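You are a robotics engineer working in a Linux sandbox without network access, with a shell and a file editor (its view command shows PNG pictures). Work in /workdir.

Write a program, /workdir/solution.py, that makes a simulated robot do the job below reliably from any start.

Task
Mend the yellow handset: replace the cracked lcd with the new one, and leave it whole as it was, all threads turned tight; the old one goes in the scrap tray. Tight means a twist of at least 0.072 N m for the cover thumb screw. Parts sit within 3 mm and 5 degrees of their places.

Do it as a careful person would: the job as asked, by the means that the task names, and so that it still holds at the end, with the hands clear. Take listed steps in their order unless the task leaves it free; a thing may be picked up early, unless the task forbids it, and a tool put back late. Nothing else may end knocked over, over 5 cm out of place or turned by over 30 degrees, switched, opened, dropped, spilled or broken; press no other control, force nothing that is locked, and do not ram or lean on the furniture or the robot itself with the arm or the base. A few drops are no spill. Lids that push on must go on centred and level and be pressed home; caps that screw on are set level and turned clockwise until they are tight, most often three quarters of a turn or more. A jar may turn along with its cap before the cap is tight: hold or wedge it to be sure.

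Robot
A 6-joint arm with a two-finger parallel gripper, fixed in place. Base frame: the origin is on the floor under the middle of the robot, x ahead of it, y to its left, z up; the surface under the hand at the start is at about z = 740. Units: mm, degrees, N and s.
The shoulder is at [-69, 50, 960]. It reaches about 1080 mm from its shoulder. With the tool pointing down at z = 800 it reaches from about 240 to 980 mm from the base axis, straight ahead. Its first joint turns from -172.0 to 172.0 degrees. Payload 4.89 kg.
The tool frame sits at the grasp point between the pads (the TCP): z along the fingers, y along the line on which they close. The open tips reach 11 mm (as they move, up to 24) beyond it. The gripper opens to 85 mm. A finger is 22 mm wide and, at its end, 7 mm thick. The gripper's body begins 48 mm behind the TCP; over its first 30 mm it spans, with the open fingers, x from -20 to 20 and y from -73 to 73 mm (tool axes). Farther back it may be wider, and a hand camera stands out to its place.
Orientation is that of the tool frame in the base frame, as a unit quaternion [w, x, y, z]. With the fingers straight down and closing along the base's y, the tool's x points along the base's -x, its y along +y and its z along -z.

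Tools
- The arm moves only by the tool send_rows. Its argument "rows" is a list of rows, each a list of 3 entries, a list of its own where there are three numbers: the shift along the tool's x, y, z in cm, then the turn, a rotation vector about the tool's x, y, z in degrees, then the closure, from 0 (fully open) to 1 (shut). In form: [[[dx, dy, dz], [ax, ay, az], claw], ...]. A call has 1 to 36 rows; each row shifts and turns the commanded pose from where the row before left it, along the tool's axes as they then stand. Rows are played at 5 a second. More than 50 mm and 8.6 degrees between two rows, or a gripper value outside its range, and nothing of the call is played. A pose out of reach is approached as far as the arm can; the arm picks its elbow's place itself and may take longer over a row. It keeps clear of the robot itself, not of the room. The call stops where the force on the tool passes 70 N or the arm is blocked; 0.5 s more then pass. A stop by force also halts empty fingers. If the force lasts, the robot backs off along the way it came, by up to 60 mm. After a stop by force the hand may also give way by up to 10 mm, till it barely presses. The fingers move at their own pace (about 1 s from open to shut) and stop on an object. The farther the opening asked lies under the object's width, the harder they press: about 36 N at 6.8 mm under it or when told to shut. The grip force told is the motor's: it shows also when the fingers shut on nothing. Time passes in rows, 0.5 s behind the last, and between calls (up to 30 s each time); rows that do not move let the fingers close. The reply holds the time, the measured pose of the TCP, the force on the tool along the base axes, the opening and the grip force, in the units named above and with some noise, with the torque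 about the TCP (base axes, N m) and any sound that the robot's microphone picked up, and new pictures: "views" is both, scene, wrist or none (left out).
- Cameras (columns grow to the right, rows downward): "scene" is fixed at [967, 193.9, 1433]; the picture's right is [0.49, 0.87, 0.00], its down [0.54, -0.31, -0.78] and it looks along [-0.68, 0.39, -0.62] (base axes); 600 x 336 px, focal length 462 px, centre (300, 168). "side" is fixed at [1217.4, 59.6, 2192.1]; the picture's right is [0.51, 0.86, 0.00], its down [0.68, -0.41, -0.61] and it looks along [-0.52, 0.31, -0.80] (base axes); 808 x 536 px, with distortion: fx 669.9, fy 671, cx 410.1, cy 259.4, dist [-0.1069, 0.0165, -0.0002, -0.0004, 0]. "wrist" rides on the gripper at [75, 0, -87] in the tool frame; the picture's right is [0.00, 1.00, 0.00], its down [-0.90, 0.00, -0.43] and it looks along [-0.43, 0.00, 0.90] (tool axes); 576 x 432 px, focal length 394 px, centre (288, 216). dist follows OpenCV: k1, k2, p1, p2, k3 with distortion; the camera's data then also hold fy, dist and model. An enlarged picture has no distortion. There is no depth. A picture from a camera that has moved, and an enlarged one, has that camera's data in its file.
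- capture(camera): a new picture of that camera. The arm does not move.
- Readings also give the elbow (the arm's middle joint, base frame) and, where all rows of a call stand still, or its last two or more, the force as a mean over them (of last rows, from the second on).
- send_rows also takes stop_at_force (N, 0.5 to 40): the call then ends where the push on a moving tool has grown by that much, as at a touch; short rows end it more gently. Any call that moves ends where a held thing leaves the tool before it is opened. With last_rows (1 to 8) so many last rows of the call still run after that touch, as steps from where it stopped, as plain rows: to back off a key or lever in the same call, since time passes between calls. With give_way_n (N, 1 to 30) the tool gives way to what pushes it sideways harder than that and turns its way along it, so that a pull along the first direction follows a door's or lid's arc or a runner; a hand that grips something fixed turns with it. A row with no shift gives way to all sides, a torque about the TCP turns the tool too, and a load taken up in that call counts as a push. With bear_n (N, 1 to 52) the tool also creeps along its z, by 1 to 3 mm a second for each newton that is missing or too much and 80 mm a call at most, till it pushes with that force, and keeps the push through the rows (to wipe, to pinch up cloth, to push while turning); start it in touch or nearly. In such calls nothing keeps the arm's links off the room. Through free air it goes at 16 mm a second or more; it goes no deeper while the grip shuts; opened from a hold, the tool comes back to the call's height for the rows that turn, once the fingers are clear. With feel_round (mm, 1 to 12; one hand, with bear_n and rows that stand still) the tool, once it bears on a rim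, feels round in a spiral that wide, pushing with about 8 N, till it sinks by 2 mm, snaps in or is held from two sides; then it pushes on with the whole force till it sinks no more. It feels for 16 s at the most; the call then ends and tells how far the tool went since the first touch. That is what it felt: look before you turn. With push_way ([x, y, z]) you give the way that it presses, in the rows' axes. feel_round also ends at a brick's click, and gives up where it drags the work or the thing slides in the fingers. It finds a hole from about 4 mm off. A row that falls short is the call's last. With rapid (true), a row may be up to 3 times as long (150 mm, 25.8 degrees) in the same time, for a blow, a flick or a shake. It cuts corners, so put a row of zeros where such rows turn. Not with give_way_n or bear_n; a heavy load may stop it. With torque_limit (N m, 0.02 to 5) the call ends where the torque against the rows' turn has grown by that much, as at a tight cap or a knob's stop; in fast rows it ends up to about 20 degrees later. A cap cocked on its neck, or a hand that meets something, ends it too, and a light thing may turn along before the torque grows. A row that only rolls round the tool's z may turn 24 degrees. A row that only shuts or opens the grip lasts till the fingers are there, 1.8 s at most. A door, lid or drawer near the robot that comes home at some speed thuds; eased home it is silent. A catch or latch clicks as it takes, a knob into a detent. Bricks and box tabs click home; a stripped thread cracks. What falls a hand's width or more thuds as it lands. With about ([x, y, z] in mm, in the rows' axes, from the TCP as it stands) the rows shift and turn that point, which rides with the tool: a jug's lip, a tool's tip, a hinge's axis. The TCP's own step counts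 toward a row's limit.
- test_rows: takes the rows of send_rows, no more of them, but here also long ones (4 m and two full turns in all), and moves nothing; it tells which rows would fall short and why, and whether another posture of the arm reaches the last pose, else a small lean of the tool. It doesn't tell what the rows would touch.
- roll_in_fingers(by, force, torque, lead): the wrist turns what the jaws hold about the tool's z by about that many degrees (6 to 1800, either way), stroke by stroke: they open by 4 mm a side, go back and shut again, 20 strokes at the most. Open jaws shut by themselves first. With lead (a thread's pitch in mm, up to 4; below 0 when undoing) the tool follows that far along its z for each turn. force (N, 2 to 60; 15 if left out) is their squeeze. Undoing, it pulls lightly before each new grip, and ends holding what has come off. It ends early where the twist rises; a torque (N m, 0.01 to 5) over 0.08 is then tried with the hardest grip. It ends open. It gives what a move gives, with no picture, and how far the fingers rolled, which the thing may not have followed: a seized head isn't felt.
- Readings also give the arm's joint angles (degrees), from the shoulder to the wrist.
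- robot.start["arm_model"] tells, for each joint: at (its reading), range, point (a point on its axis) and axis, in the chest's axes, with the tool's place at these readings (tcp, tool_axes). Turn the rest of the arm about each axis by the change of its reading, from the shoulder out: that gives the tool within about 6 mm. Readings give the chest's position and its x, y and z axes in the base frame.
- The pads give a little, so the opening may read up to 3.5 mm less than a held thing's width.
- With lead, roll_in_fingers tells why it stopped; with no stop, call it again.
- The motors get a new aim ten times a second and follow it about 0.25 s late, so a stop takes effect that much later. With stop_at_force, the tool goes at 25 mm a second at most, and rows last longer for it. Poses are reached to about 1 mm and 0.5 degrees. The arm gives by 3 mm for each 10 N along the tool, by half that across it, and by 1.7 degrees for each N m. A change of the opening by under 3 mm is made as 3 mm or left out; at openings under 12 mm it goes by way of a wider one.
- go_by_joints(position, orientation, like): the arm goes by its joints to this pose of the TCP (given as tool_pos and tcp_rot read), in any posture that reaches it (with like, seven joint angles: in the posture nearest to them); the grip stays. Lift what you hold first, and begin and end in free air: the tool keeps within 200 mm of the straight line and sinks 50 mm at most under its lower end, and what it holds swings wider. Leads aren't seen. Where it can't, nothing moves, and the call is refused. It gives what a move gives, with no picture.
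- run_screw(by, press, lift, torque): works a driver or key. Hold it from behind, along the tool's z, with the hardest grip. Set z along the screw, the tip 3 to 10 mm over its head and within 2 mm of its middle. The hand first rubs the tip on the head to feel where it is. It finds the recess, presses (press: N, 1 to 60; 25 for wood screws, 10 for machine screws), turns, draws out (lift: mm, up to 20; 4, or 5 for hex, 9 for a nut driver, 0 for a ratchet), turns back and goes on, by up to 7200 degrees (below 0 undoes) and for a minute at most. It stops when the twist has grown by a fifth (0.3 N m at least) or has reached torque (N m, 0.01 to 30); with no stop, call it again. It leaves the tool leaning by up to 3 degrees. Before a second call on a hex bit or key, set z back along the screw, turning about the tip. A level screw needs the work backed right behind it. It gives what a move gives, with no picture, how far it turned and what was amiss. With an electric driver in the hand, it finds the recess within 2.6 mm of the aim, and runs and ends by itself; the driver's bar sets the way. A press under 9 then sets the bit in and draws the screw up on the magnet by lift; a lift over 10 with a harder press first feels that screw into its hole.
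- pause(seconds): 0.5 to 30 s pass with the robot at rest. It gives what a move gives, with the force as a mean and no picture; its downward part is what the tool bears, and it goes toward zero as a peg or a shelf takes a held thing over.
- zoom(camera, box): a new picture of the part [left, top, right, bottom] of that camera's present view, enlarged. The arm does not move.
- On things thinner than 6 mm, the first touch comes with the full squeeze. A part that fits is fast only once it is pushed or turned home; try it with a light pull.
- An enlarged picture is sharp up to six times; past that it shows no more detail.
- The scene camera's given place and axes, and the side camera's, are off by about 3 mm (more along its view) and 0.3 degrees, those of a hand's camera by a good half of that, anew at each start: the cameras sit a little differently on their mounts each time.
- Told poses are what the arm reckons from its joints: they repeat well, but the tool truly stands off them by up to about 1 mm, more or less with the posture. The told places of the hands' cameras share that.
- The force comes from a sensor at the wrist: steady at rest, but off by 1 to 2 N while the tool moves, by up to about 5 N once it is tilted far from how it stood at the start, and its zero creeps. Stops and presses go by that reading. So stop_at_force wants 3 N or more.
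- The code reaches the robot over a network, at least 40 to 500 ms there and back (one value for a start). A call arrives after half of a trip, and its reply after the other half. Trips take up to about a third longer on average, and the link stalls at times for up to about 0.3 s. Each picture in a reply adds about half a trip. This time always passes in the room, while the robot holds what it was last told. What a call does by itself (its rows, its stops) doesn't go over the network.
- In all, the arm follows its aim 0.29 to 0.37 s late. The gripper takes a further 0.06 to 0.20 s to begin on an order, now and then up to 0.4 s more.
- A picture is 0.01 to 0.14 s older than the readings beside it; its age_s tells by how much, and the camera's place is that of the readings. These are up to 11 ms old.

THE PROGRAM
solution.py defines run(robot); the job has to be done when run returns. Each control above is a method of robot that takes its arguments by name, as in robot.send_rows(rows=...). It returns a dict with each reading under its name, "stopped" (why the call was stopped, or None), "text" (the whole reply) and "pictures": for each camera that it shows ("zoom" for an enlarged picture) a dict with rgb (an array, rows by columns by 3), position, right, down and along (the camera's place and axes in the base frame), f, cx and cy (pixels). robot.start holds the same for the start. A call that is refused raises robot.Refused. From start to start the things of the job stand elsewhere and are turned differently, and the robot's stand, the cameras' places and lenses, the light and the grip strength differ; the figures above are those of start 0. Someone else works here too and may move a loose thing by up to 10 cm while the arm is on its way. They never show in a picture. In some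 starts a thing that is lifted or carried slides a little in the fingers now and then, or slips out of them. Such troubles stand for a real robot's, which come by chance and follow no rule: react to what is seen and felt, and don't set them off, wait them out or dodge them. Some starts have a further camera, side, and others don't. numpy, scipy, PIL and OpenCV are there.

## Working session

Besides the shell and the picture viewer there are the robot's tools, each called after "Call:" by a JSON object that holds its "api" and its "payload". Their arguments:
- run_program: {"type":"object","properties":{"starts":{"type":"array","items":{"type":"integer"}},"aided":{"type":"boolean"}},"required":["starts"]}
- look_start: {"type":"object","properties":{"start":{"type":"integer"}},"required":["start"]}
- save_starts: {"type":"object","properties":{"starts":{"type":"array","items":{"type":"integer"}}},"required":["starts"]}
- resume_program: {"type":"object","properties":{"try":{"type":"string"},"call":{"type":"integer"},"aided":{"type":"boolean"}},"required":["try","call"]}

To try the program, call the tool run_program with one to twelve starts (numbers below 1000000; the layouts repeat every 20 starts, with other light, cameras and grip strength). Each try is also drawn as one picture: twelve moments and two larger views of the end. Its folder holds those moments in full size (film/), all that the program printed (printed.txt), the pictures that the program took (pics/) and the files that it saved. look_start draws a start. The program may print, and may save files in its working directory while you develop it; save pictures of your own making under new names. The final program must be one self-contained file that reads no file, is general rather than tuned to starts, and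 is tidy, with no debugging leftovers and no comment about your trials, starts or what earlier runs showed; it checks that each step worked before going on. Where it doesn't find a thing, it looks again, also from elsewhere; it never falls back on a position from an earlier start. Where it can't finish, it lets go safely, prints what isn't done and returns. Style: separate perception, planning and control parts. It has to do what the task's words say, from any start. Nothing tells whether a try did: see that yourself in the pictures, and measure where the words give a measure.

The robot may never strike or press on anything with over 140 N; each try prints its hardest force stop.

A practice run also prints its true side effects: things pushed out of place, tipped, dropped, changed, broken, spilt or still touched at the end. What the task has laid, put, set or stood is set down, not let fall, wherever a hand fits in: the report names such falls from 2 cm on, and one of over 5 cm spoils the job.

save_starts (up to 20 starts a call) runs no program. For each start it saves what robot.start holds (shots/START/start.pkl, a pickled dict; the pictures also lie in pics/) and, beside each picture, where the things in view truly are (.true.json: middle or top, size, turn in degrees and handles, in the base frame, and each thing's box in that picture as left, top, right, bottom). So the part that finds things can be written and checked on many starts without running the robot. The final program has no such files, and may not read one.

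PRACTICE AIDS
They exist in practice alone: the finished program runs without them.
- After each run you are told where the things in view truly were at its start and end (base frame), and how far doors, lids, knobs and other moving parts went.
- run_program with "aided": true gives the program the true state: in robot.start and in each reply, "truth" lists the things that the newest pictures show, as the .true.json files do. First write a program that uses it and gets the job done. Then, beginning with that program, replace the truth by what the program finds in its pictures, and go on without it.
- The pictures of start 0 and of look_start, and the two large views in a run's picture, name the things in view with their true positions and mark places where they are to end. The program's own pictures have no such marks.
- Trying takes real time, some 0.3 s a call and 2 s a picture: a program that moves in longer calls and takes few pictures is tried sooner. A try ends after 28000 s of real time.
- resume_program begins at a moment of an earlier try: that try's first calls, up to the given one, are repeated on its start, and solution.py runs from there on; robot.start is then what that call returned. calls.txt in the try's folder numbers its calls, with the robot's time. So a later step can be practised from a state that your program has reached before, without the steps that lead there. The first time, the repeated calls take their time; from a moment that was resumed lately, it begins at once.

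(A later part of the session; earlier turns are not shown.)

```bash
cd /workdir; ls; ls dev dev/src; wc -l dev/src/*; cat dev/src/a_geometry.py
```

```text
__pycache__
dev
pics
runs
shots
solution.py
start0
dev:
a.png
ba.py
ba2.py
base.py
build.sh
col.py
collect.py
debug.py
e1.py
ed.py
hs.png
il.py
leaf.png
lg.sh
m_scene0.png
m_scene1.png
m_wrist0.png
m_wrist1.png
mont.py
ortho.py
pt.py
resume.sh
screwp.py
sl.sh
src
src_017
src_021
src_024
src_025
src_026
src_032
src_037
src_039
t1.py
t10.py
t11.py
t12.py
t13.py
t2.py
t3.py
t4.py
t5.py
t6.py
t7.py
t8.py
t9.py
x_drop.py
x_flat.py

dev/src:
a_geometry.py
b_parts.py
c_perception.py
d_planning.py
e_control.py
f_job.py
  110 dev/src/a_geometry.py
  224 dev/src/b_parts.py
  407 dev/src/c_perception.py
  456 dev/src/d_planning.py
  181 dev/src/e_control.py
  706 dev/src/f_job.py
 2084 total
"""Replace the cracked LCD of the yellow handset.

The two thumb screws go into their stand; back cover, chassis and main board are laid on free
spots of the table; the old LCD goes into the scrap tray and the new one into its pocket; then
all is put back in reverse order and the screws are tightened.

Units are mm, degrees, N and N m. A pose is a 4 x 4 matrix in the base frame. A thing's frame
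has its origin in the middle of its underside, with x along its length.
"""
import itertools
from collections import namedtuple
from contextlib import suppress
from dataclasses import dataclass, replace
from functools import cached_property, lru_cache

import cv2
import numpy as np
from scipy.spatial.transform import Rotation


class Setback(Exception):
    """A step went wrong in a way that another attempt may put right."""


class Failure(Exception):
    """The job cannot go on."""


# ======================================================================================
# Geometry
# ======================================================================================

def shift(x=0.0, y=0.0, z=0.0):
    pose = np.eye(4)
    pose[:3, 3] = x, y, z
    return pose


def spin(x=0.0, y=0.0, z=0.0):
    pose = np.eye(4)
    pose[:3, :3] = Rotation.from_rotvec([x, y, z], degrees=True).as_matrix()
    return pose


def nudge(step):
    """The pose for three shifts followed by a rotation vector."""
    return shift(*step[:3]) @ spin(*step[3:])


def level(point, yaw):
    return shift(*point) @ spin(z=yaw)


DOWN = spin(y=180)
inv = np.linalg.inv


def apply(pose, points):
    return np.asarray(points, float) @ pose[:3, :3].T + pose[:3, 3]


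def place_of(pose):
    return pose[:3, 3].copy()


def turn_of(pose):
    return Rotation.from_matrix(pose[:3, :3]).as_rotvec(degrees=True)


def yaw_of(pose):
    """The heading of a thing, or of a tool that points down, told by its y axis."""
    return float(np.degrees(np.arctan2(-pose[0, 1], pose[1, 1])))


def tilt_of(pose):
    return float(np.degrees(np.arccos(min(1.0, abs(pose[2, 2])))))


def slant_of(pose):
    """The angle by which a thing is tipped over, up to 180."""
    return float(np.degrees(np.arccos(np.clip(pose[2, 2], -1, 1))))


def lean_and_yaw(tool):
    """A tool's bearing as a turn about the vertical from DOWN, followed by a lean about a level axis."""
    x, y, _ = tool[:3, 2]
    lean = np.array([y, -x, 0.0]) * tilt_of(tool) / (np.hypot(x, y) + 1e-12)
    return lean, yaw_of(spin(*-lean) @ tool)


def wrap(angle):
    return (angle + 180.0) % 360.0 - 180.0


def raised(pose, height):
    return shift(z=height) @ pose


def at_height(pose, height):
    return raised(pose, height - pose[2, 3])


def laid_flat(pose, height):
    return level((*pose[:2, 3], height), yaw_of(pose))


def lattice(xs, ys, zs):
    return np.stack(np.meshgrid(xs, ys, zs, indexing="ij"), -1).reshape(-1, 3).astype(float)
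```

```bash
cd /workdir; cat dev/src/d_planning.py
```

```text
# ======================================================================================
# Planning
# ======================================================================================

HEADROOM = 7.0      # between what is carried and what it passes over
HOVER = 30.0        # from where the hand makes its last approach
MOST_LEAN = 36.0    # of the hand, from straight down
TOPPLES = 106.0     # an LCD that is tipped so far falls on its other side
PROBE_GAP = 8.0     # of the fingers, when their tips are to feel or press
GATE = (165, -105)  # in the handset's frame: this far along and then aside, a layer is clear of the jig
FLUSH = 2.1         # a thing that is seen within this of a height lies there

Grip = namedtuple("Grip", "tool width opening")     # the tool's pose in the thing's frame
Shove = namedtuple("Shove", "tool way on_top")      # from this pose, by this level way


class Kinematics:
    """Tells which poses the arm reaches in its present posture, and with which joint angles."""

    def __init__(self, start, tool):
        model = start["arm_model"]
        chest = np.array(start["chest axes"], float)
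        self.points = np.array(model["point"]) @ chest + start["chest position"]
        self.axes = np.array(model["axis"]) @ chest
        self.home, self.tool = np.array(model["at"], float), tool
        margins = np.array([3, 3, -1, 8, 3, 3, 5])
        self.low, self.high = np.array(model["range"], float).T + [margins, -margins]
        self.low[1] = -7.0      # an upper arm that leans farther back meets the robot's stand

    def bearing(self, tool):
        x, y, _ = place_of(tool) - self.points[0]
        return np.degrees(np.arctan2(y, x))

    def forward(self, joints):
        """The tool's pose, and the points and axes of the joints."""
        motion, points, axes = np.eye(4), [], []
        for point, axis, angle in zip(self.points, self.axes, joints - self.home):
            points.append(apply(motion, point))
            axes.append(motion[:3, :3] @ axis)
            motion = motion @ shift(*point) @ spin(*(axis * angle)) @ shift(*-point)
        return motion @ self.tool, np.array(points), np.array(axes)

    def solve(self, tool):
        lever = 300.0
        joints = self.home.copy()
        swing = wrap(self.bearing(tool) - self.bearing(self.tool))
        joints[[0, 6]] += swing, swing - yaw_of(tool) + yaw_of(self.tool)
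        for _ in range(20):
            pose, points, axes = self.forward(joints)
            error = np.r_[place_of(tool) - place_of(pose), lever * np.radians(turn_of(tool @ inv(pose)))]
            if np.linalg.norm(error) < 0.5:
                joints[6] = wrap(joints[6])
                return joints if np.all((joints > self.low) & (joints < self.high)) else None
            slopes = np.c_[np.cross(axes, place_of(pose) - points), lever * axes].T
            step = np.degrees(slopes.T @ np.linalg.solve(slopes @ slopes.T + 25 * np.eye(6), error))
            joints += step / max(1.0, np.abs(step).max() / 20)
        return None

    def reaches(self, *tools, elbow=0.0):
        """Whether all the poses are reached with the elbow bent by at least so much."""
        return all(joints is not None and joints[3] >= elbow for joints in map(self.solve, tools))

    def with_roll(self, point, roll):
        """The tool straight down at a point, with its last joint at the given angle."""
        for yaw in (0, 180):
            joints = self.solve(level(point, yaw) @ DOWN)
            if joints is not None:
                return level(point, yaw + joints[6] - roll) @ DOWN
        raise Failure("a place that has to be worked at is out of reach")


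@lru_cache
def hand_points(*gaps):
    """Points that fill the fingers at these gaps and outline hand, wrist and camera."""
    points = [lattice([-20, 0, 20], np.linspace(-73, 73, 15), [-48]), lattice([-45, 45], [-45, 45], [-120, -250]),
              lattice([55, 75, 95], [-25, 0, 25], [-76]), lattice([105], [-25, 0, 25], [-98])]
    for gap in gaps:
        sections = finger_sections(gap)
        for height in (0, 3, 6, 10, 15, 20, 26, 32, 38, 45, 52):
            z = sections[0, 0] - height
            half, inner, outer = (np.interp(-z, -sections[:, 0], column) for column in sections.T[1:])
            ys = np.linspace(inner, outer, 3)
            points.append(lattice(np.linspace(-half, half, 7), np.r_[ys, -ys], [z]))
    return np.concatenate(points)


def usual_grip(thing, turn, along=0.0):
    width = thing.size[1]
    tool = shift(along, 0, thing.bite + tip_reach(width)) @ spin(z=turn) @ DOWN
    return Grip(tool, width, width + 11)


def grip_choices(thing, to_seat):
    """Ways to take a flat thing by two opposite sides, each with a cost. Those to_seat leave
    the fingers room in the handset."""
    length, width, _ = thing.size
    turns = (0, 180) if to_seat or length > 70 else (0, 90, 180, 270)
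    alongs = (0, -4, 4) if to_seat else (0, -4, 4, -8, 8, -13, 13, -18, 18, -26, 26, -35, 35, -45, 45)
    pitches = (0,) if to_seat else (0, -10, 10, -20, 20, -30, 30)
    bites = {thing.bite} | {b for b in (-4, -2, 0, 0.7, 1.5, 2.5, 4.5, 6.5) if b > thing.bite or not to_seat}
    pad = lattice(np.arange(-10.5, 11), [0], np.arange(0.25, 16, 0.5))
    for turn, along, pitch, bite in itertools.product(turns, alongs, pitches, bites):
        across = length if turn % 180 else width
        tips = spin(z=turn) @ shift(along, 0, bite) @ spin(y=pitch)
        contact = 0.5 * thing.contains(apply(tips, pad + (0, across / 2 - 0.5, 0))).sum()
        if contact < 38:
            continue
        cost = 0.3 * abs(along) + 0.2 * abs(pitch) + 0.3 * abs(bite - thing.bite) \
            + 0.15 * max(0, 90 - contact) + (2 if turn % 180 else 0)
        tool = tips @ shift(z=tip_reach(across)) @ DOWN
        yield cost, Grip(tool, across, across + 11)
        yield cost + 3, Grip(tool, across, across + 6)


def turning_grips(screw, slant, goal, clearance):
    """Ways to take a fallen screw across its head so that the hand can turn it from its slant
    to the goal, each with a cost. There the fingertips must be so much higher than its lowest point."""
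    width = screw.size[1]
    core = lattice([0], [0], np.arange(SCREW_SHANK + 0.25, screw.size[2], 0.5))
    ups = np.array([spin(y=angle)[2, :3] for angle in (slant, goal)]).T
    floors = (screw.hull @ ups).min(0) + (0.8, clearance)
    for lean in np.linspace(-MOST_LEAN, MOST_LEAN, 19):
        steepest = max(abs(lean), abs(lean - slant + goal))
        frame = shift(z=SCREW_HEAD) @ spin(y=lean - slant)
        for x, depth in itertools.product(range(-12, 13), np.arange(0, 10, 0.5)) if steepest <= MOST_LEAN else ():
            tips = frame @ shift(x, 0, -depth)
            along, _, up = apply(inv(tips), core).T
            contact = 0.5 * np.sum((np.abs(along) < 9) & (up > 1.2))    # well inside the pad
            spare = (apply(tips, [(-11, 0, 0), (11, 0, 0)]) @ ups - floors).min()
            if contact >= 3 and spare >= 0:
                cost = 0.1 * (steepest + abs(x)) - min(contact, 7.5) - min(spare, 1.0)
                for turn in (0, 180):
                    yield cost, Grip(tips @ shift(z=tip_reach(width)) @ spin(z=turn) @ DOWN, width, width + 11)


def plain_grips(screw, pose):
    """Ways to take a fallen screw from straight above, however it lies, each with a cost."""
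    head = apply(pose, (0, 0, SCREW_HEAD))
    for yaw, x, depth in itertools.product(range(0, 360, 15), (0, -3, 3, -6, 6), (3.5, 5.5, 2)):
        askew = abs(spin(z=yaw)[:3, 1] @ pose[:3, 2])
        width = screw.size[1] + 8 * askew
        tool = level(head, yaw) @ shift(x, 0, tip_reach(width) - depth) @ DOWN
        cost = 0.3 * abs(x) + abs(depth - 3.5) + 6 * min(askew, 1.3 - askew)
        yield cost, Grip(inv(pose) @ tool, width, width + 7)


class Bench:
    """What is known of the workplace, and the plans that follow from it."""

    CELL = 4.0
    XS, YS = np.arange(-400, 401, CELL), np.arange(-320, 121, CELL)

    def __init__(self, kinematics, handset):
        self.kinematics, self.handset = kinematics, handset
        self.poses = {thing: self.seat(thing) for thing in (*SCREWS, *LAYERS, OLD_LCD)}
        self.cells = apply(handset, lattice(self.XS, self.YS, [0])).reshape(len(self.XS), -1, 3)
        self.bare = np.zeros(self.cells.shape[:2], bool)

    @property
    def table(self):
        return self.handset[2, 3]

    def seat(self, thing):
        return self.handset @ shift(*thing.seat)

    def in_seat(self, thing, pose, sideways=2.0, height=FLUSH):
        return thing.seat is not None and all(np.less(offset(thing, pose, self.seat(thing)), (sideways, height)))

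    def in_tray(self, pose):
        corners = apply(inv(self.poses[TRAY]) @ pose, OLD_LCD.corners)
        return np.all(np.abs(corners[:, :2]) < np.array(TRAY.size[:2]) / 2) and corners[:, 2].min() < TRAY_FLOOR + 5

    def on_jig(self, thing, pose):
        """Whether a thing in that pose is on the jig, or right beside it."""
        x, y, _ = np.abs(apply(inv(self.handset) @ pose, thing.outline)).T
        return np.maximum(x - 88, y - 42).min() < 15

    def within_workplace(self, pose):
        """The things of this job lie neither on the leaflet nor in the next workplace."""
        x, y, _ = place_of(inv(self.handset) @ pose)
        return abs(x) < 440 and -330 < y < 250

    def note_bare_table(self, view):
        self.bare |= view.sample(view.colours, self.cells) == TABLE

    def note_obstacle(self, pose, radius):
        self.bare &= np.linalg.norm(self.cells[..., :2] - pose[:2, 3], axis=-1) > radius

    def solids(self, without=None):
        """All known obstacles, as frames with a box in each."""
        found = [(self.handset, box) for box in JIG_BOXES]
        found += [(self.handset, (x - 3.5, x + 3.5, -3.5, 3.5, 0, POST_TOP)) for x in POSTS]
        return found + [(pose, box) for thing, pose in self.poses.items() if thing is not without
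                        for box in thing.solids]

    def is_bare(self, points):
        cells = (apply(inv(self.handset), points)[:, :2] - (self.XS[0], self.YS[0])) / self.CELL
        i, j = cells.round().astype(int).clip(0, np.array(self.bare.shape) - 1).T
        return self.bare[i, j]

    def toward_leaflet(self, points):
        """For each point, the nearest y at which the leaflet's foot could stand without touching it."""
        _, y, z = apply(inv(self.handset), points).T
        return y - LEAFLET_SLOPE * z

    def rooms(self, points, without=None):
        """How much room each of the points has to the sides; negative if it is inside something."""
        before = np.concatenate([apply(pose, thing.hull) for thing, pose in self.poses.items()
                                 if thing is not LONG_REST])
        rooms = max(LEAFLET_FOOT, self.toward_leaflet(before).max()) - self.toward_leaflet(points)
        rooms[points[:, 2] < self.table - 0.2] = -1.0
        for frame, box in self.solids(without):
            local = apply(inv(frame), points)
            outside = np.maximum(box[0:4:2] - local[:, :2], local[:, :2] - box[1:4:2]).max(1)
            rooms = np.minimum(rooms, np.where(local[:, 2] < box[5] + 0.5, outside, np.inf))
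        return rooms

    def room(self, points, without=None):
        return self.rooms(points, without).min()

    def ceiling(self, start, end, radius, without=None):
        """The height of the tallest thing near the straight way between two poses."""
        way = np.linspace(place_of(start), place_of(end), 25)
        top = self.table + 15
        for frame, box in self.solids(without):
            local = apply(inv(frame), way)[:, :2]
            if np.maximum(box[0:4:2] - local, local - box[1:4:2]).max(1).min() < radius:
                top = max(top, apply(frame, lattice(box[:2], box[2:4], box[4:]))[:, 2].max())
        return top

    def floor_under(self, points, without=None):
        """The height of the table, or of what stands level on it, at each of the points."""
        heights = np.full(len(points), self.table)
        for frame, (x0, x1, y0, y1, _, top) in self.solids(without):
            x, y, _ = apply(inv(frame), points).T
            over = (x > x0) & (x < x1) & (y > y0) & (y < y1)
            heights[over] = np.maximum(heights[over], frame[2, 3] + top)
        return heights

    def resting_places(self, screw, point, radius):
        """Where around a point the head of a fallen screw may lie."""
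        ticks = np.arange(-radius, radius + 0.1)
        places = point + lattice(ticks, ticks, [0]) @ self.handset[:3, :3].T
        places[:, 2] = self.floor_under(places, without=screw) + 7
        other = next(apply(self.poses[other], (0, 0, SCREW_HEAD)) for other in SCREWS if other is not screw)
        return places[np.linalg.norm((places - other)[:, :2], axis=1) > 12]

    def settled(self, screw, pose):
        """A screw that is seen about as low as what lies under it is taken to rest on that."""
        hull = apply(pose, screw.hull)
        gap = hull[:, 2].min() - self.floor_under(apply(pose, [(0, 0, SCREW_HEAD)]), without=screw)[0]
        return raised(pose, -gap) if abs(gap) < 1.5 else pose

    def fits(self, thing, grip, pose):
        """Whether the hand can come to, and go from, a grip on the thing in that pose."""
        tool = pose @ grip.tool
        return self.room(apply(tool, hand_points(grip.width, grip.opening)), without=thing) > 1.5 \
            and self.kinematics.reaches(tool, tool @ shift(z=-HOVER), raised(tool, 60))

    def plan_turn(self, screw, hole):
        """A grip on a fallen screw and a place for it that is a step nearer to upright in its
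        hole: from its top onto its side, from there onto its tip and rim, and then into the hole."""
        pose = self.poses[screw]
        slant = slant_of(pose)
        if slant < 2 * MOST_LEAN - 4:
            goal, clearance, point = 0.0, 5.0, hole + (0, 0, 2.5)
        else:
            goal, clearance = (LEANING + 2, 0.8) if slant < 2 * MOST_LEAN + LEANING else (slant - 70, -3.0)
            point = place_of(self.plan_spot(screw, inv(usual_grip(screw, 0).tool), pose))
            point[2] += max(0.0, -clearance) + 0.5 - apply(spin(y=goal), screw.hull)[:, 2].min()
        rolls = range(0, 360, 45) if tilt_of(pose) < 8 else (0,)
        places = [level(point, heading) @ spin(y=goal) for heading in range(0, 360, 20)]
        grips = sorted(turning_grips(screw, slant, goal, clearance), key=lambda choice: choice[0])
        for (_, grip), roll in itertools.product(grips[:400], rolls):
            if self.fits(screw, grip, pose @ spin(z=roll)):
                yaw = yaw_of(pose @ spin(z=roll) @ grip.tool)
                places.sort(key=lambda place: abs(wrap(yaw_of(place @ grip.tool) - yaw))
                            - 200 * (place @ grip.tool)[:3, 2] @ self.handset[:3, 1])
                for place in places:
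                    if self.fits(screw, grip, place):
                        return pose @ spin(z=roll), grip, place
        return None

    def plan_plain_grip(self, screw):
        choices = sorted(plain_grips(screw, self.poses[screw]), key=lambda choice: choice[0])
        return next((grip for _, grip in choices if self.fits(screw, grip, self.poses[screw])), None)

    def plan_grip(self, thing, pose, yaw, to_seat=False):
        """The best grip on a thing for a hand that now has this yaw, or None."""
        def effort(grip):
            tool = pose @ grip.tool
            return 0.1 * tilt_of(tool) + 0.005 * abs(wrap(yaw_of(tool) - yaw))

        def feasible(grip):
            tool = pose @ grip.tool
            needed = [tool, tool @ shift(z=-HOVER)] + [self.seat(thing) @ grip.tool] * to_seat
            return tilt_of(tool) < MOST_LEAN + 2 and self.kinematics.reaches(*needed)

        if self.in_seat(thing, pose, 3.0, 3.5):
            choices = [(0, usual_grip(thing, turn)) for turn in (0, 180)]
        else:
            choices = []
            for cost, grip in grip_choices(thing, to_seat):
                room = self.room(apply(pose @ grip.tool, hand_points(grip.width, grip.opening)), without=thing)
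                if room > 1.0:
                    choices.append((cost + 2 * max(0.0, 4 - room), grip))
        choices.sort(key=lambda choice: choice[0] + effort(choice[1]))
        return next((grip for _, grip in choices if feasible(grip)), None)

    def ways_into_open(self, thing):
        """For each direction, the best level way by which to slide a thing, with its cost."""
        pose = self.poses[thing]
        body = apply(raised(pose, 1.0), thing.outline)
        shadow = body * (1, 1, 0) + (0, 0, self.table + 1)
        least = min(0.0, self.room(body, without=thing)) - 3
        for heading in yaw_of(pose) + np.arange(0, 360, 15):
            ways = []
            for length in range(15, 200, 15):
                way = place_of(spin(z=heading) @ shift(length))
                rooms = self.rooms(shadow + way, without=thing).clip(-5, 20) - 10 * ~self.is_bare(shadow + way)
                blocked = self.room(body + way, without=thing) < least
                ways.append((0.04 * length + 4 * blocked - rooms.mean() - 0.5 * rooms.min(), heading, way))
                if blocked:
                    break
            yield min(ways, key=lambda choice: choice[0])

    def shoving_places(self, thing, heading):
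        """Places for the fingertips to slide a thing from, each with a cost: on its top, if that
        gives them a hold, or behind it."""
        pose = self.poses[thing]
        frame = level((*pose[:2, 3], self.table), heading)
        if tilt_of(pose) < 15 and frame[:3, 0] @ pose[:3, 2] < 0.15:
            for x, y in itertools.product((0, -0.3, 0.3), (0, -0.25, 0.25)):
                yield 5 * (abs(x) + abs(y)), level(apply(pose, np.multiply((x, y, 1), thing.size)), heading), True
        x0, x1, y0, y1, _, wall = thing.solids[0]
        top = apply(inv(frame) @ pose, lattice(np.linspace(x0, x1, 45), np.linspace(y0, y1, 20), [wall]))
        for y, height in itertools.product(range(-48, 49, 6), (1.5, 7.5, 15, 25)):
            ahead = top[np.abs(top[:, 1] - y) < 13]
            if np.any(ahead[np.abs(ahead[:, 1] - y) < 5, 2] > height + 3):
                yield 1 + 0.1 * (abs(y) + height), frame @ shift(ahead[:, 0].min() - 15, y, height), False

    def plan_shove(self, thing, yaw):
        """For a thing that the fingers cannot get hold of: how their tips slide it into the open."""
        hand, shoves = hand_points(PROBE_GAP), []
        for cost, heading, way in self.ways_into_open(thing):
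            for (extra, tips, on_top), turn in itertools.product(self.shoving_places(thing, heading), (0, 180)):
                tool = tips @ shift(z=tip_reach(PROBE_GAP)) @ spin(z=turn) @ DOWN
                shoves.append((cost + extra + 0.005 * abs(wrap(heading + turn - yaw)), Shove(tool, way, on_top)))
        for _, shove in sorted(shoves, key=lambda choice: choice[0]):
            tools = [shift(*share * shove.way) @ shove.tool for share in np.linspace(0, 1, 7)]
            if all(self.room(apply(tool, hand), without=thing) > 1.5 for tool in tools) \
                    and self.kinematics.reaches(tools[0], tools[-1], raised(tools[0], 60)):
                return shove
        return None

    def plan_turnover(self, lcd):
        """A slanting grip on an LCD that lies on the table, and a place where it stands on its
        edge, tipped so far that it falls on its other side."""
        pose = self.poses[lcd]
        if offset(lcd, pose, laid_flat(pose, self.table))[1] > 0.5:
            return None
        spot = place_of(self.plan_spot(lcd, inv(usual_grip(lcd, 0).tool), pose))
        for pitch, turn, roll in itertools.product((40, 50, 60), (0, 180, 90, 270), (0, 180)):
            across = lcd.size[0 if turn % 180 else 1]
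            tips = spin(z=turn) @ shift(z=0.3) @ spin(y=pitch) @ shift(x=-11)
            grip = Grip(tips @ shift(z=tip_reach(across)) @ spin(z=roll) @ DOWN, across, across + 11)
            tipped = spin(y=-TOPPLES) @ spin(z=-turn)
            point = spot - (0, 0, apply(tipped, lcd.corners)[:, 2].min())
            for swing in sorted(range(-180, 180, 20), key=abs) if self.fits(lcd, grip, pose) else ():
                place = level(point, yaw_of(pose) + turn + swing) @ tipped
                if self.fits(lcd, grip, place):
                    return grip, place
        return None

    def gate(self, thing, held):
        """The two places by which a layer leaves the jig, and comes back. It passes the jig's edge
        lengthwise, so that it cannot roll over there if it should slip."""
        for end in (-1, 1):
            places = [self.handset @ shift(end * GATE[0], y, 20) for y in (0, GATE[1])]
            if thing in LAYERS and self.kinematics.reaches(*(raised(place, height) @ inv(held)
                                                             for place in places for height in (0, 40))):
                return places
        return []

    def plan_route(self, thing, held, start, end):
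        """The places by which a thing goes from one pose to another."""
        leaves, arrives = self.on_jig(thing, start), self.on_jig(thing, end)
        if leaves == arrives:
            return [end]
        return self.gate(thing, held)[::1 if leaves else -1] + [end]

    def footprints(self, solids, thing, margins):
        """The cells where the thing, lying along the handset, comes within margins of the solids."""
        taken = np.zeros(self.bare.shape, np.uint8)
        for frame, (x0, x1, y0, y1, _, _) in solids:
            x, y, _ = np.moveaxis(apply(inv(frame), self.cells), -1, 0)
            taken |= (x > x0) & (x < x1) & (y > y0) & (y < y1)
        return self.widened(taken, thing, margins)

    def widened(self, cells, thing, margins):
        extent = [int((size + 2 * margin) / self.CELL) | 1 for size, margin in zip(thing.size, margins)]
        return cv2.dilate(cells, np.ones(extent, np.uint8)) > 0

    def plan_spot(self, thing, held, near):
        """A free, level place for a thing that is held so in the tool's frame: close by, and with
        little to carry it over. A layer leaves the nearest places to the layers under it."""
        margins = np.array([12 if thing.size[0] > 70 else 26, 26])
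        unknown = cv2.morphologyEx((~self.bare).astype(np.uint8), cv2.MORPH_OPEN, np.ones((3, 3)))
        unknown[[0, -1]] = unknown[:, [0, -1]] = 1
        free = ~(self.widened(unknown, thing, margins) | self.footprints(self.solids(thing), thing, margins + 12))
        under = self.footprints(self.solids(thing), thing, (4, 4))
        near = [near, *self.gate(thing, held)][-1]
        here = np.unravel_index(np.linalg.norm(self.cells - place_of(near), axis=-1).argmin(), free.shape)
        ends = np.argwhere(free)
        ways = np.linspace(np.broadcast_to(here, ends.shape), ends, 20).round().astype(int)
        costs = np.linalg.norm(ends - here, axis=1) * (1 + 4 * under[ways[..., 0], ways[..., 1]].mean(0))
        for _ in LAYERS[LAYERS.index(thing) + 1:] if thing in LAYERS and len(ends) else ():
            apart = np.abs(ends - ends[costs.argmin()]) * self.CELL
            costs += 1000 * np.all(apart < thing.size[:2] + margins + 20, axis=1)
        yaws = sorted((yaw_of(self.handset) + turn for turn in (0, 180)),
                      key=lambda yaw: abs(wrap(yaw - yaw_of(near))))
        for (i, j), yaw in itertools.product(ends[np.argsort(costs)][::2], yaws):
            spot = level(self.cells[i, j], yaw)
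            if self.kinematics.reaches(spot @ inv(held), raised(spot @ inv(held), 130), elbow=30):
                return spot
        raise Failure(f"there is no free spot for the {thing.name}")

    def plan_scrap_place(self, lcd, held, yaw):
        """Where in the tray the held LCD goes; it leans only if the tray is hard to reach."""
        tray, hand = self.poses[TRAY], hand_points(40, 52)
        shifts = sorted(itertools.product((0, -10, 10, -20, 20), repeat=2), key=lambda s: np.hypot(*s))
        turns = sorted((0, 90, 180, 270), key=lambda turn: abs(wrap(yaw_of(tray) + turn - yaw)))
        outward = spin(z=self.kinematics.bearing(tray))
        for lean, (x, y), turn in itertools.product((0, 6, 12, 18), shifts, turns):
            place = shift(*apply(tray, (x, y, TRAY_FLOOR))) @ outward @ spin(y=-lean) \
                @ inv(outward) @ spin(z=yaw_of(tray) + turn)
            points = np.r_[apply(place, lcd.corners), apply(place @ inv(held), hand)]
            lift = self.table + TRAY_FLOOR - points[:, 2].min()
            tool = raised(place, lift) @ inv(held)
            if self.room(points + (0, 0, lift + 1), without=lcd) > 4 \
                    and self.kinematics.reaches(tool, raised(tool, 60)):
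                return raised(place, lift)
        raise Failure("there is no place in the scrap tray that the hand can reach")


def plan_look(kinematics, point, height, yaw, sideways=0.0, bench=None):
    """A tool pose from which the hand camera has the point in the middle of its picture,
    with a yaw as near to the given one as the arm and the leaflet allow."""
    for share, turn in itertools.product((1, 0.8, 1.4, 2), (0, 30, -30, 60, -60, 90, -90, 135, -135, 180)):
        ahead = 75 - 0.45 * (share * height + 87)
        tool = level(point, yaw + turn) @ shift(ahead, sideways, share * height) @ DOWN
        if (bench is None or bench.toward_leaflet(place_of(tool)) < LEAFLET_FOOT - 60) and kinematics.reaches(tool):
            return tool
    return None
```

```bash
cd /workdir; cat dev/src/e_control.py dev/src/f_job.py | head -460
```

```text
# ======================================================================================
# Control
# ======================================================================================

# Paces, in mm a row.
BRISK, STEADY, SLOW, CREEP = 45.0, 20.0, 4.0, 1.0

# How close the arm is to get, in mm.
ROUGHLY, CLOSELY = 2.0, 1.0

# Sideways offsets to try, one after another, where something catches.
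DITHER = [(radius * np.cos(angle), radius * np.sin(angle))
          for radius, count in ((0, 1), (0.7, 5), (1.4, 7))
          for angle in np.arange(count) * 2 * np.pi / count + radius]


class Dropped(Setback):
    """What the fingers held has left them."""


class Arm:
    """Moves the arm by rows. These are relative, so it keeps track of the pose it has asked for."""

    def __init__(self, robot):
        self.robot = robot
        self.holding = None     # the width of what is in the fingers
        self.popped = False     # whether something was heard to come out of its clips
        self.note(robot.start)
        self.kinematics = Kinematics(robot.start, self.tool)
        self.aim = self.tool
        self.claw = 1 - min(self.gap, FULL_GAP) / FULL_GAP

    def note(self, reply):
        w, x, y, z = reply["tcp_rot"]
        self.reply, self.tool = reply, shift(*reply["tool_pos"])
        self.tool[:3, :3] = Rotation.from_quat([x, y, z, w]).as_matrix()
        self.gap, self.joints = reply["finger_gap"], np.array(reply["joint angles"])
        self.popped |= "heard: pop" in reply["text"]
        return reply["stopped"]

    def row_to(self, pose):
        """Move the aim to a pose by one row, rounded as the arm rounds it."""
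        step = inv(self.aim) @ pose
        move, turn = (place_of(step) / 10).round(2), turn_of(step).round(1)
        self.aim = self.aim @ shift(*(10 * move)) @ spin(*turn)
        return [move.tolist(), turn.tolist(), self.claw]

    def follow(self, poses, **options):
        """Play a row to each pose in turn; returns why the arm stopped, if it did."""
        for first in range(0, len(poses), 36):
            rows = [self.row_to(pose) for pose in poses[first:first + 36]]
            stopped = self.note(self.robot.send_rows(rows=rows, **options))
            if stopped:
                self.aim = self.tool
            if self.holding and self.gap < self.holding - 4:
                self.holding = None
                raise Dropped("it slipped out of the fingers")
            if stopped:
                return stopped
        return None

    def picture(self):
        """A picture from the hand camera, together with a fresh reading of the tool's pose."""
        self.follow([self.aim], views="wrist")
        return self.reply["pictures"]["wrist"]

    def way_to(self, target, pace, start=None):
        """Poses along the straight way, turning the way round that the last joint allows."""
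        start = self.aim if start is None else start
        (lean, yaw), (last_lean, last_yaw) = lean_and_yaw(start), lean_and_yaw(target)
        turn = wrap(last_yaw - yaw)
        if abs(turn) > 3:
            here, there = self.kinematics.solve(start), self.kinematics.solve(target)
            if there is None:
                raise Setback("a pose is out of reach")
            change = there - (self.joints if here is None else here)
            turn += 360 * round((change[0] - change[6] - turn) / 360)
        first = np.r_[place_of(start), lean]
        step = np.r_[place_of(target), last_lean] - first
        count = int(max(np.linalg.norm(step[:3]) / pace, (abs(turn) + np.linalg.norm(step[3:])) / 8.4)) + 1
        return [nudge(first + share * step) @ spin(z=yaw + share * turn) @ DOWN
                for share in np.arange(1, count + 1) / count]

    def go(self, *targets, pace=BRISK, within=ROUGHLY):
        """Go through free air to each target in turn, and make up for falling short of the last."""
        for _ in range(4):
            way = [self.aim]
            for target in targets:
                way += self.way_to(target, pace, way[-1])
            stopped = self.follow(way[1:])
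            if stopped:
                raise Setback(f"the arm was stopped on its way ({stopped})")
            rest = inv(self.tool) @ way[-1]
            miss = max(np.linalg.norm(place_of(rest)), 1.5 * np.linalg.norm(turn_of(rest)))
            if miss < within:
                return
            self.aim, targets = self.tool, targets[-1:]
        if miss > ROUGHLY:
            raise Setback("the arm does not get to where it is sent")

    def rise(self, height, pace=STEADY):
        self.go(raised(self.aim, height), pace=pace)

    def feel(self, move, force, creep=6.0):
        """Shift by a vector, the last part of it at a creep. True if something was touched."""
        length = np.linalg.norm(move)
        start, unit = self.aim, np.array(move) / length
        middle = shift(*(unit * max(0.0, length - creep))) @ start
        way = self.way_to(middle, SLOW) + self.way_to(shift(*move) @ start, CREEP, middle)
        if not self.follow(way, stop_at_force=force):
            return False
        on_line = shift(*(unit * ((place_of(self.tool) - place_of(start)) @ unit))) @ start
        if np.linalg.norm(place_of(on_line) - place_of(self.tool)) < 2.5:
            self.aim = on_line
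        return True

    def lower_to(self, height, force, creep=6.0):
        return self.feel((0, 0, min(height - self.aim[2, 3], -0.5)), force, creep)

    def draw_up_to(self, height):
        """Draw the load straight up; where it catches, try again a little to the side."""
        line = self.aim
        for x, y in DITHER:
            if x or y:
                self.follow([shift(x, y, 0) @ at_height(line, self.aim[2, 3] - 0.5)])
            if not self.feel((0, 0, max(0.5, height - self.aim[2, 3])), force=4.5, creep=40):
                return True
        return False

    def feel_in(self, target):
        """Lower the load into a close fit; where it meets a rim, try again a little to the side.
        True if it came to rest with the tool at the target's height."""
        above, height = self.aim[2, 3], target[2, 3]
        for x, y in DITHER[:1] + DITHER:
            self.go(shift(x, y, 0) @ at_height(target, above), pace=SLOW, within=CLOSELY)
            if not self.lower_to(height - 6, force=4, creep=40):
                return False
            if self.tool[2, 3] < height + 1.9:
                return True
            above = self.tool[2, 3] + 2.5
            self.go(at_height(self.aim, above))
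        return False

    def press(self, force, way=(0, 0, 0)):
        """Bear on what the tool touches, and keep bearing on it along a way."""
        self.follow([self.aim] * 10 + self.way_to(shift(*way) @ self.aim, 2 * CREEP), bear_n=force)
        self.aim = self.tool

    def jaws(self, gap):
        self.holding = None
        self.claw = float(np.clip(1 - gap / FULL_GAP, 0, 1))
        self.follow([self.aim])

    def grasp(self, width, squeeze, within=2.5):
        """Shut the fingers to squeeze mm under a thing's width. True if they found it."""
        self.jaws(width - squeeze)
        if abs(self.gap - width) < within:
            self.holding = self.gap
        return self.holding is not None

    def roll_to(self, angle, lead=0.0, **options):
        """Turn the last joint to an angle, advancing by lead mm for each turn clockwise as seen
        from above. True if something stopped it."""
        turn = angle - self.joints[6]
        turns = np.linspace(0, turn, int(abs(turn) / 23) + 2)[1:]
        way = [self.aim @ shift(z=lead * by / 360) @ spin(z=by) for by in turns]
        return bool(self.follow(way, rapid=bool(abs(turn) > 8.4), **options))

    @property
    def twist(self):
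        """The torque on the tool about the vertical."""
        return self.reply["torque"][2]

    def resting_twist(self):
        readings = []
        for _ in range(3):
            self.note(self.robot.pause(seconds=0.5))
            readings.append(self.twist)
        return float(np.mean(readings))


# ======================================================================================
# The job
# ======================================================================================

NOMINAL_TABLE = 740.0
SURVEY_POINTS = ((-120, -30), (170, -10), (0, -130), (-220, 60), (290, 40), (0, 110), (200, -160), (-200, -160))

ROLL_LIMIT = 165.0      # of the last joint, either way
TIGHT = 0.072           # N m


class Hands:
    """Finding, picking up and setting down: the skills that the steps of the job share."""

    def __init__(self, robot):
        self.arm = Arm(robot)
        self.kinematics = self.arm.kinematics
        self.cameras = Cameras(robot, self.arm)
        self.bench = None
        self.load = None    # the thing in the fingers
        self.held = None    # its pose in the tool's frame
        self.fumbles = 0    # attempts in a row that did not get hold of a flat thing

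    # ---- getting about

    def lowest_point(self, tool):
        points = hand_points(self.arm.gap)
        if self.load:
            points = np.r_[points, apply(self.held, self.load.hull)]
        return apply(tool, points)[:, 2].min()

    def travel(self, target):
        """Go to a pose, over everything that stands along the way."""
        start = self.arm.aim
        radius = 50 if self.load and self.load.size[0] < 70 else 80
        floor = self.bench.ceiling(start, target, radius, self.load) + (HEADROOM if self.load else 20)
        ends = [raised(pose, max(0.0, floor - self.lowest_point(pose))) for pose in (start, target)]
        self.arm.go(*ends, target, pace=STEADY if self.load else BRISK)

    def clear_above(self, tool):
        """The pose straight above this one at which the hand and its load pass over all near it."""
        radius = 50 if self.load and self.load.size[0] < 70 else 80
        floor = self.bench.ceiling(tool, tool, radius, self.load) + HEADROOM
        return raised(tool, max(0.0, floor - self.lowest_point(tool)))

    def look_at(self, point, height, yaw, sideways=0.0):
        tool = plan_look(self.kinematics, point, height, yaw, sideways, self.bench)
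        if tool is None:
            return None
        if not self.load:
            self.arm.claw = 0.0
        self.travel(tool)
        return self.cameras.view()

    def along_handset(self):
        """The yaw along the handset that leaves the last joint the most room."""
        def roll(yaw):
            joints = self.kinematics.solve(level(apply(self.bench.handset, (0, 0, 100)), yaw) @ DOWN)
            return np.inf if joints is None else abs(joints[6]) + (yaw != yaws[0]) * 120
        yaws = [yaw_of(self.bench.handset) + turn for turn in (0, 180)]
        return min(yaws, key=roll)

    # ---- finding

    def spot_things(self, view, things, centre, radius):
        """Note roughly where those of the things lie that the view shows."""
        found = []
        for thing in things:
            for pose in search(view, thing, (*centre[:2], self.bench.table), radius):
                if thing in FITTINGS:
                    checked = best_fit(thing, [pose], [view], SAME_PLANE)
                    pose = checked and checked.pose
                if pose is not None and self.bench.within_workplace(pose):
                    self.bench.poses[thing] = pose
                    found.append(thing)
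                    break
        return found

    def survey(self, wanted, least=1):
        """Look over the bench from above, from one place after another, till the wanted
        things are seen."""
        missing = set(wanted)
        for count, (x, y) in enumerate(SURVEY_POINTS):
            if count >= least and not missing:
                break
            point = apply(self.bench.handset, (x, y, 0))
            view = self.look_at(point, 280, self.along_handset())
            if view is not None:
                self.bench.note_bare_table(view)
                unknown = {thing for thing in FITTINGS if thing not in self.bench.poses}
                missing -= set(self.spot_things(view, missing | unknown, point, 300))

    def look_closely(self, thing, pose):
        """Views of a thing from its left and from its right."""
        yaw = self.along_handset()
        if thing not in FITTINGS:
            yaw = min((yaw_of(pose) + turn for turn in (0, 180)), key=lambda other: abs(wrap(other - yaw)))
        views = [self.look_at(apply(pose, (0, 0, thing.face)), 105, yaw, side) for side in (-40, 40)]
        return [view for view in views if view is not None]

    def measure(self, thing, guess):
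        """Look closely for a thing at or near the guess; its pose, or None."""
        views = self.look_closely(thing, guess)
        if not views:
            return None
        slack = SAME_PLANE if thing in FITTINGS else ANY_POSE
        found = fit(thing, guess, views, slack)
        if merit(found) > 0.8 and max(offset(thing, found.pose, guess)) < 4:
            return self.come_to_rest(thing, found.pose, views)
        for rough in [pose for view in views for pose in search(view, thing, place_of(guess), 130, least=0.4)][:4]:
            if np.linalg.norm(rough[:2, 3] - guess[:2, 3]) > 15:
                views, guess = self.look_closely(thing, rough) or views, rough
            found = best_fit(thing, [rough], views, slack) if thing in FITTINGS \
                else fit_anyhow(thing, rough, self.bench.table, views)
            if found is not None:
                return self.come_to_rest(thing, found.pose, views)
        return None

    def come_to_rest(self, thing, pose, views):
        """A thing that is found as good as flat in its seat or on the table is taken to be just
        that. The loose things next to it are measured anew, as they may be in the fingers' way."""
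        if thing in FITTINGS:
            return pose
        centre = (*pose[:2, 3], self.bench.table)
        for other in FITTINGS:
            guesses = [guess for view in views for guess in search(view, other, centre, 100, least=0.45)]
            known = self.bench.poses.get(other)
            if known is not None and np.linalg.norm(place_of(known) - centre) < 100:
                guesses.append(known)
            found = best_fit(other, guesses, views, SAME_PLANE)
            if found is not None:
                self.bench.poses[other] = found.pose
        floors = [(self.bench.seat(thing)[2, 3], FLUSH)] if thing.seat else []
        for height, within in floors + [(self.bench.table, 2 * FLUSH)]:
            if offset(thing, pose, laid_flat(pose, height))[1] < within:
                return fit(thing, laid_flat(pose, height), views, SAME_PLANE).pose
        return pose

    def locate(self, thing):
        """Seek a thing where it was last seen, then all over the bench, and note where it is.
        Returns it as it lies: as itself or, if it is upside down, as its reverse."""
        poses, sides = self.bench.poses, [thing, thing.reverse][:2 if thing.reverse else 1]
        last = poses.get(thing, poses.get(thing.reverse))
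        for _ in range(3):
            for side in sides if last is not None else ():
                pose = self.measure(side, last)
                poses.pop(thing, None), poses.pop(thing.reverse, None)
                if pose is not None:
                    poses[side] = pose
                    return side
            self.survey([thing])
            last = poses.get(thing, None if last is None else last @ spin(z=60))
        raise Failure(f"the {thing.name} is not to be found")

    def confirm(self, thing):
        """One more look from where the hand is, since loose things may get moved."""
        found = fit(thing, self.bench.poses[thing], [self.cameras.view()], SAME_PLANE)
        if found.support < 0.55 or offset(thing, found.pose, self.bench.poses[thing])[0] > 4:
            raise Setback(f"the {thing.name} is no longer where it was")
        self.bench.poses[thing] = found.pose
        return found.pose

    def feel_height(self, expected):
        """From above, touch what is expected at a height with the fingertips; its height, or None."""
        arm, reach = self.arm, tip_reach(PROBE_GAP)
        arm.claw = 1 - PROBE_GAP / FULL_GAP
        arm.go(at_height(arm.aim, expected + reach + 14))
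        touched = arm.lower_to(expected + reach - 8, force=3.5, creep=20)
        height = arm.tool[2, 3] - reach
        arm.rise(HOVER)
        return height if touched else None

    # ---- picking up and setting down

    def take_hold(self, thing, grip, tool, squeeze=7, within=2.5):
        """From straight behind a tool pose, bring the open fingers there and shut them."""
        arm = self.arm
        arm.go(tool @ shift(z=-14), pace=2 * SLOW, within=CLOSELY)
        arm.feel(14 * tool[:3, 2], force=4)
        if place_of(inv(arm.tool) @ tool)[2] > 2.0:
            raise Setback(f"the fingers met something on their way to the {thing.name}")
        if not arm.grasp(grip.width, squeeze, within):
            raise Setback(f"the fingers did not get hold of the {thing.name}")
        x, _, z = place_of(inv(arm.tool) @ tool)
        return shift(x, 0, z) @ inv(grip.tool)

    def pick(self, thing, grip):
        self.arm.claw = 1 - grip.opening / FULL_GAP
        self.travel(self.bench.poses[thing] @ grip.tool @ shift(z=-HOVER))
        self.fumbles += 1
        self.held = self.take_hold(thing, grip, self.confirm(thing) @ grip.tool)
        self.load = thing
        self.lift_clear()
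        self.fumbles = 0
        self.check_load()

    def lift_clear(self):
        if not self.arm.draw_up_to(self.clear_above(self.arm.aim)[2, 3]):
            name = self.load.name
            self.arm.lower_to(self.arm.aim[2, 3] - 30, force=4, creep=30)
            self.let_go()
            raise Setback(f"the {name} is caught")

    def check_load(self):
        """See how the load lies in the fingers now."""
        if self.load in LAYERS + LCDS:
            self.held = fit_held(self.load, self.held, self.cameras.view())

    def carry_over(self, place):
        """Bring the load to right above a place; returns the tool pose that puts it there."""
        for stop in self.bench.plan_route(self.load, self.held, self.arm.aim @ self.held, place):
            self.travel(self.clear_above(stop @ inv(self.held)))
        self.check_load()
        return place @ inv(self.held)

    def let_go(self):
        """Open the fingers, note where the load stays behind, and draw the hand away."""
        arm = self.arm
        if self.load:
            self.bench.poses[self.load] = arm.tool @ self.held
        self.load = None
        arm.jaws(min(FULL_GAP, arm.gap + 11))
        arm.go(arm.aim @ shift(z=-HOVER), pace=STEADY / 2)

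    def set_down(self, place):
        """Lower the load at a place till it, or the fingers, rest on the floor there."""
        arm, thing = self.arm, self.load
        floor = self.bench.floor_under([place_of(place)], without=thing)[0]
        tool = self.carry_over(place)
        arm.go(self.clear_above(tool), pace=SLOW)
        height = tool[2, 3] + floor - self.lowest_point(tool)
        arm.lower_to(height - 5, force=3.5, creep=11)
        if arm.tool[2, 3] > height + 3.5:
            self.lift_clear()
            return False
        self.let_go()
        if thing not in SCREWS:
            self.bench.poses[thing] = laid_flat(self.bench.poses[thing], floor)
        return True

    def lay_on_table(self):
        """Set the load down on a free spot: a flat thing level, a screw as it is held."""
        lie = self.held if self.load not in SCREWS else shift(*place_of(self.held)) @ DOWN
        for _ in range(4):
            spot = self.bench.plan_spot(self.load, lie, self.arm.tool @ lie)
            if self.set_down(spot @ inv(lie) @ self.held):
                return
            self.bench.note_obstacle(spot, self.load.size[0] / 2)
        raise Failure(f"the {self.load.name} cannot be set down")

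    def shove(self, thing):
        """Slide a thing away from what hems it in, with the tips of the shut fingers."""
        arm, shove = self.arm, self.bench.plan_shove(thing, self.along_handset())
        if shove is None:
            raise Failure(f"there is no room for the fingers at the {thing.name}")
        arm.claw = 1 - PROBE_GAP / FULL_GAP
        self.travel(raised(shove.tool, HOVER))
        if arm.lower_to(shove.tool[2, 3] - 10 * shove.on_top, force=3.5, creep=25):
            arm.press(5, shove.way)
        else:
            arm.feel(shove.way, force=10)
        self.bench.poses[thing] = shift(*(arm.tool - shove.tool)[:2, 3]) @ self.bench.poses[thing]
        arm.rise(HOVER)

    def grip_on(self, thing, to_seat=False):
        """The best grip on a thing; None where there is no room, or the fingers keep missing it."""
        pose = self.bench.poses[thing]
        if self.fumbles < 3 or self.bench.in_seat(thing, pose, 3.0, 3.5):
            return self.bench.plan_grip(thing, pose, self.along_handset(), to_seat)
        return None

    def pick_anyhow(self, thing):
        grip = self.grip_on(thing)
        if grip is None:
            self.fumbles = 0
            self.shove(thing)
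            raise Setback(f"the {thing.name} had to be slid into the open first")
        self.pick(thing, grip)
```

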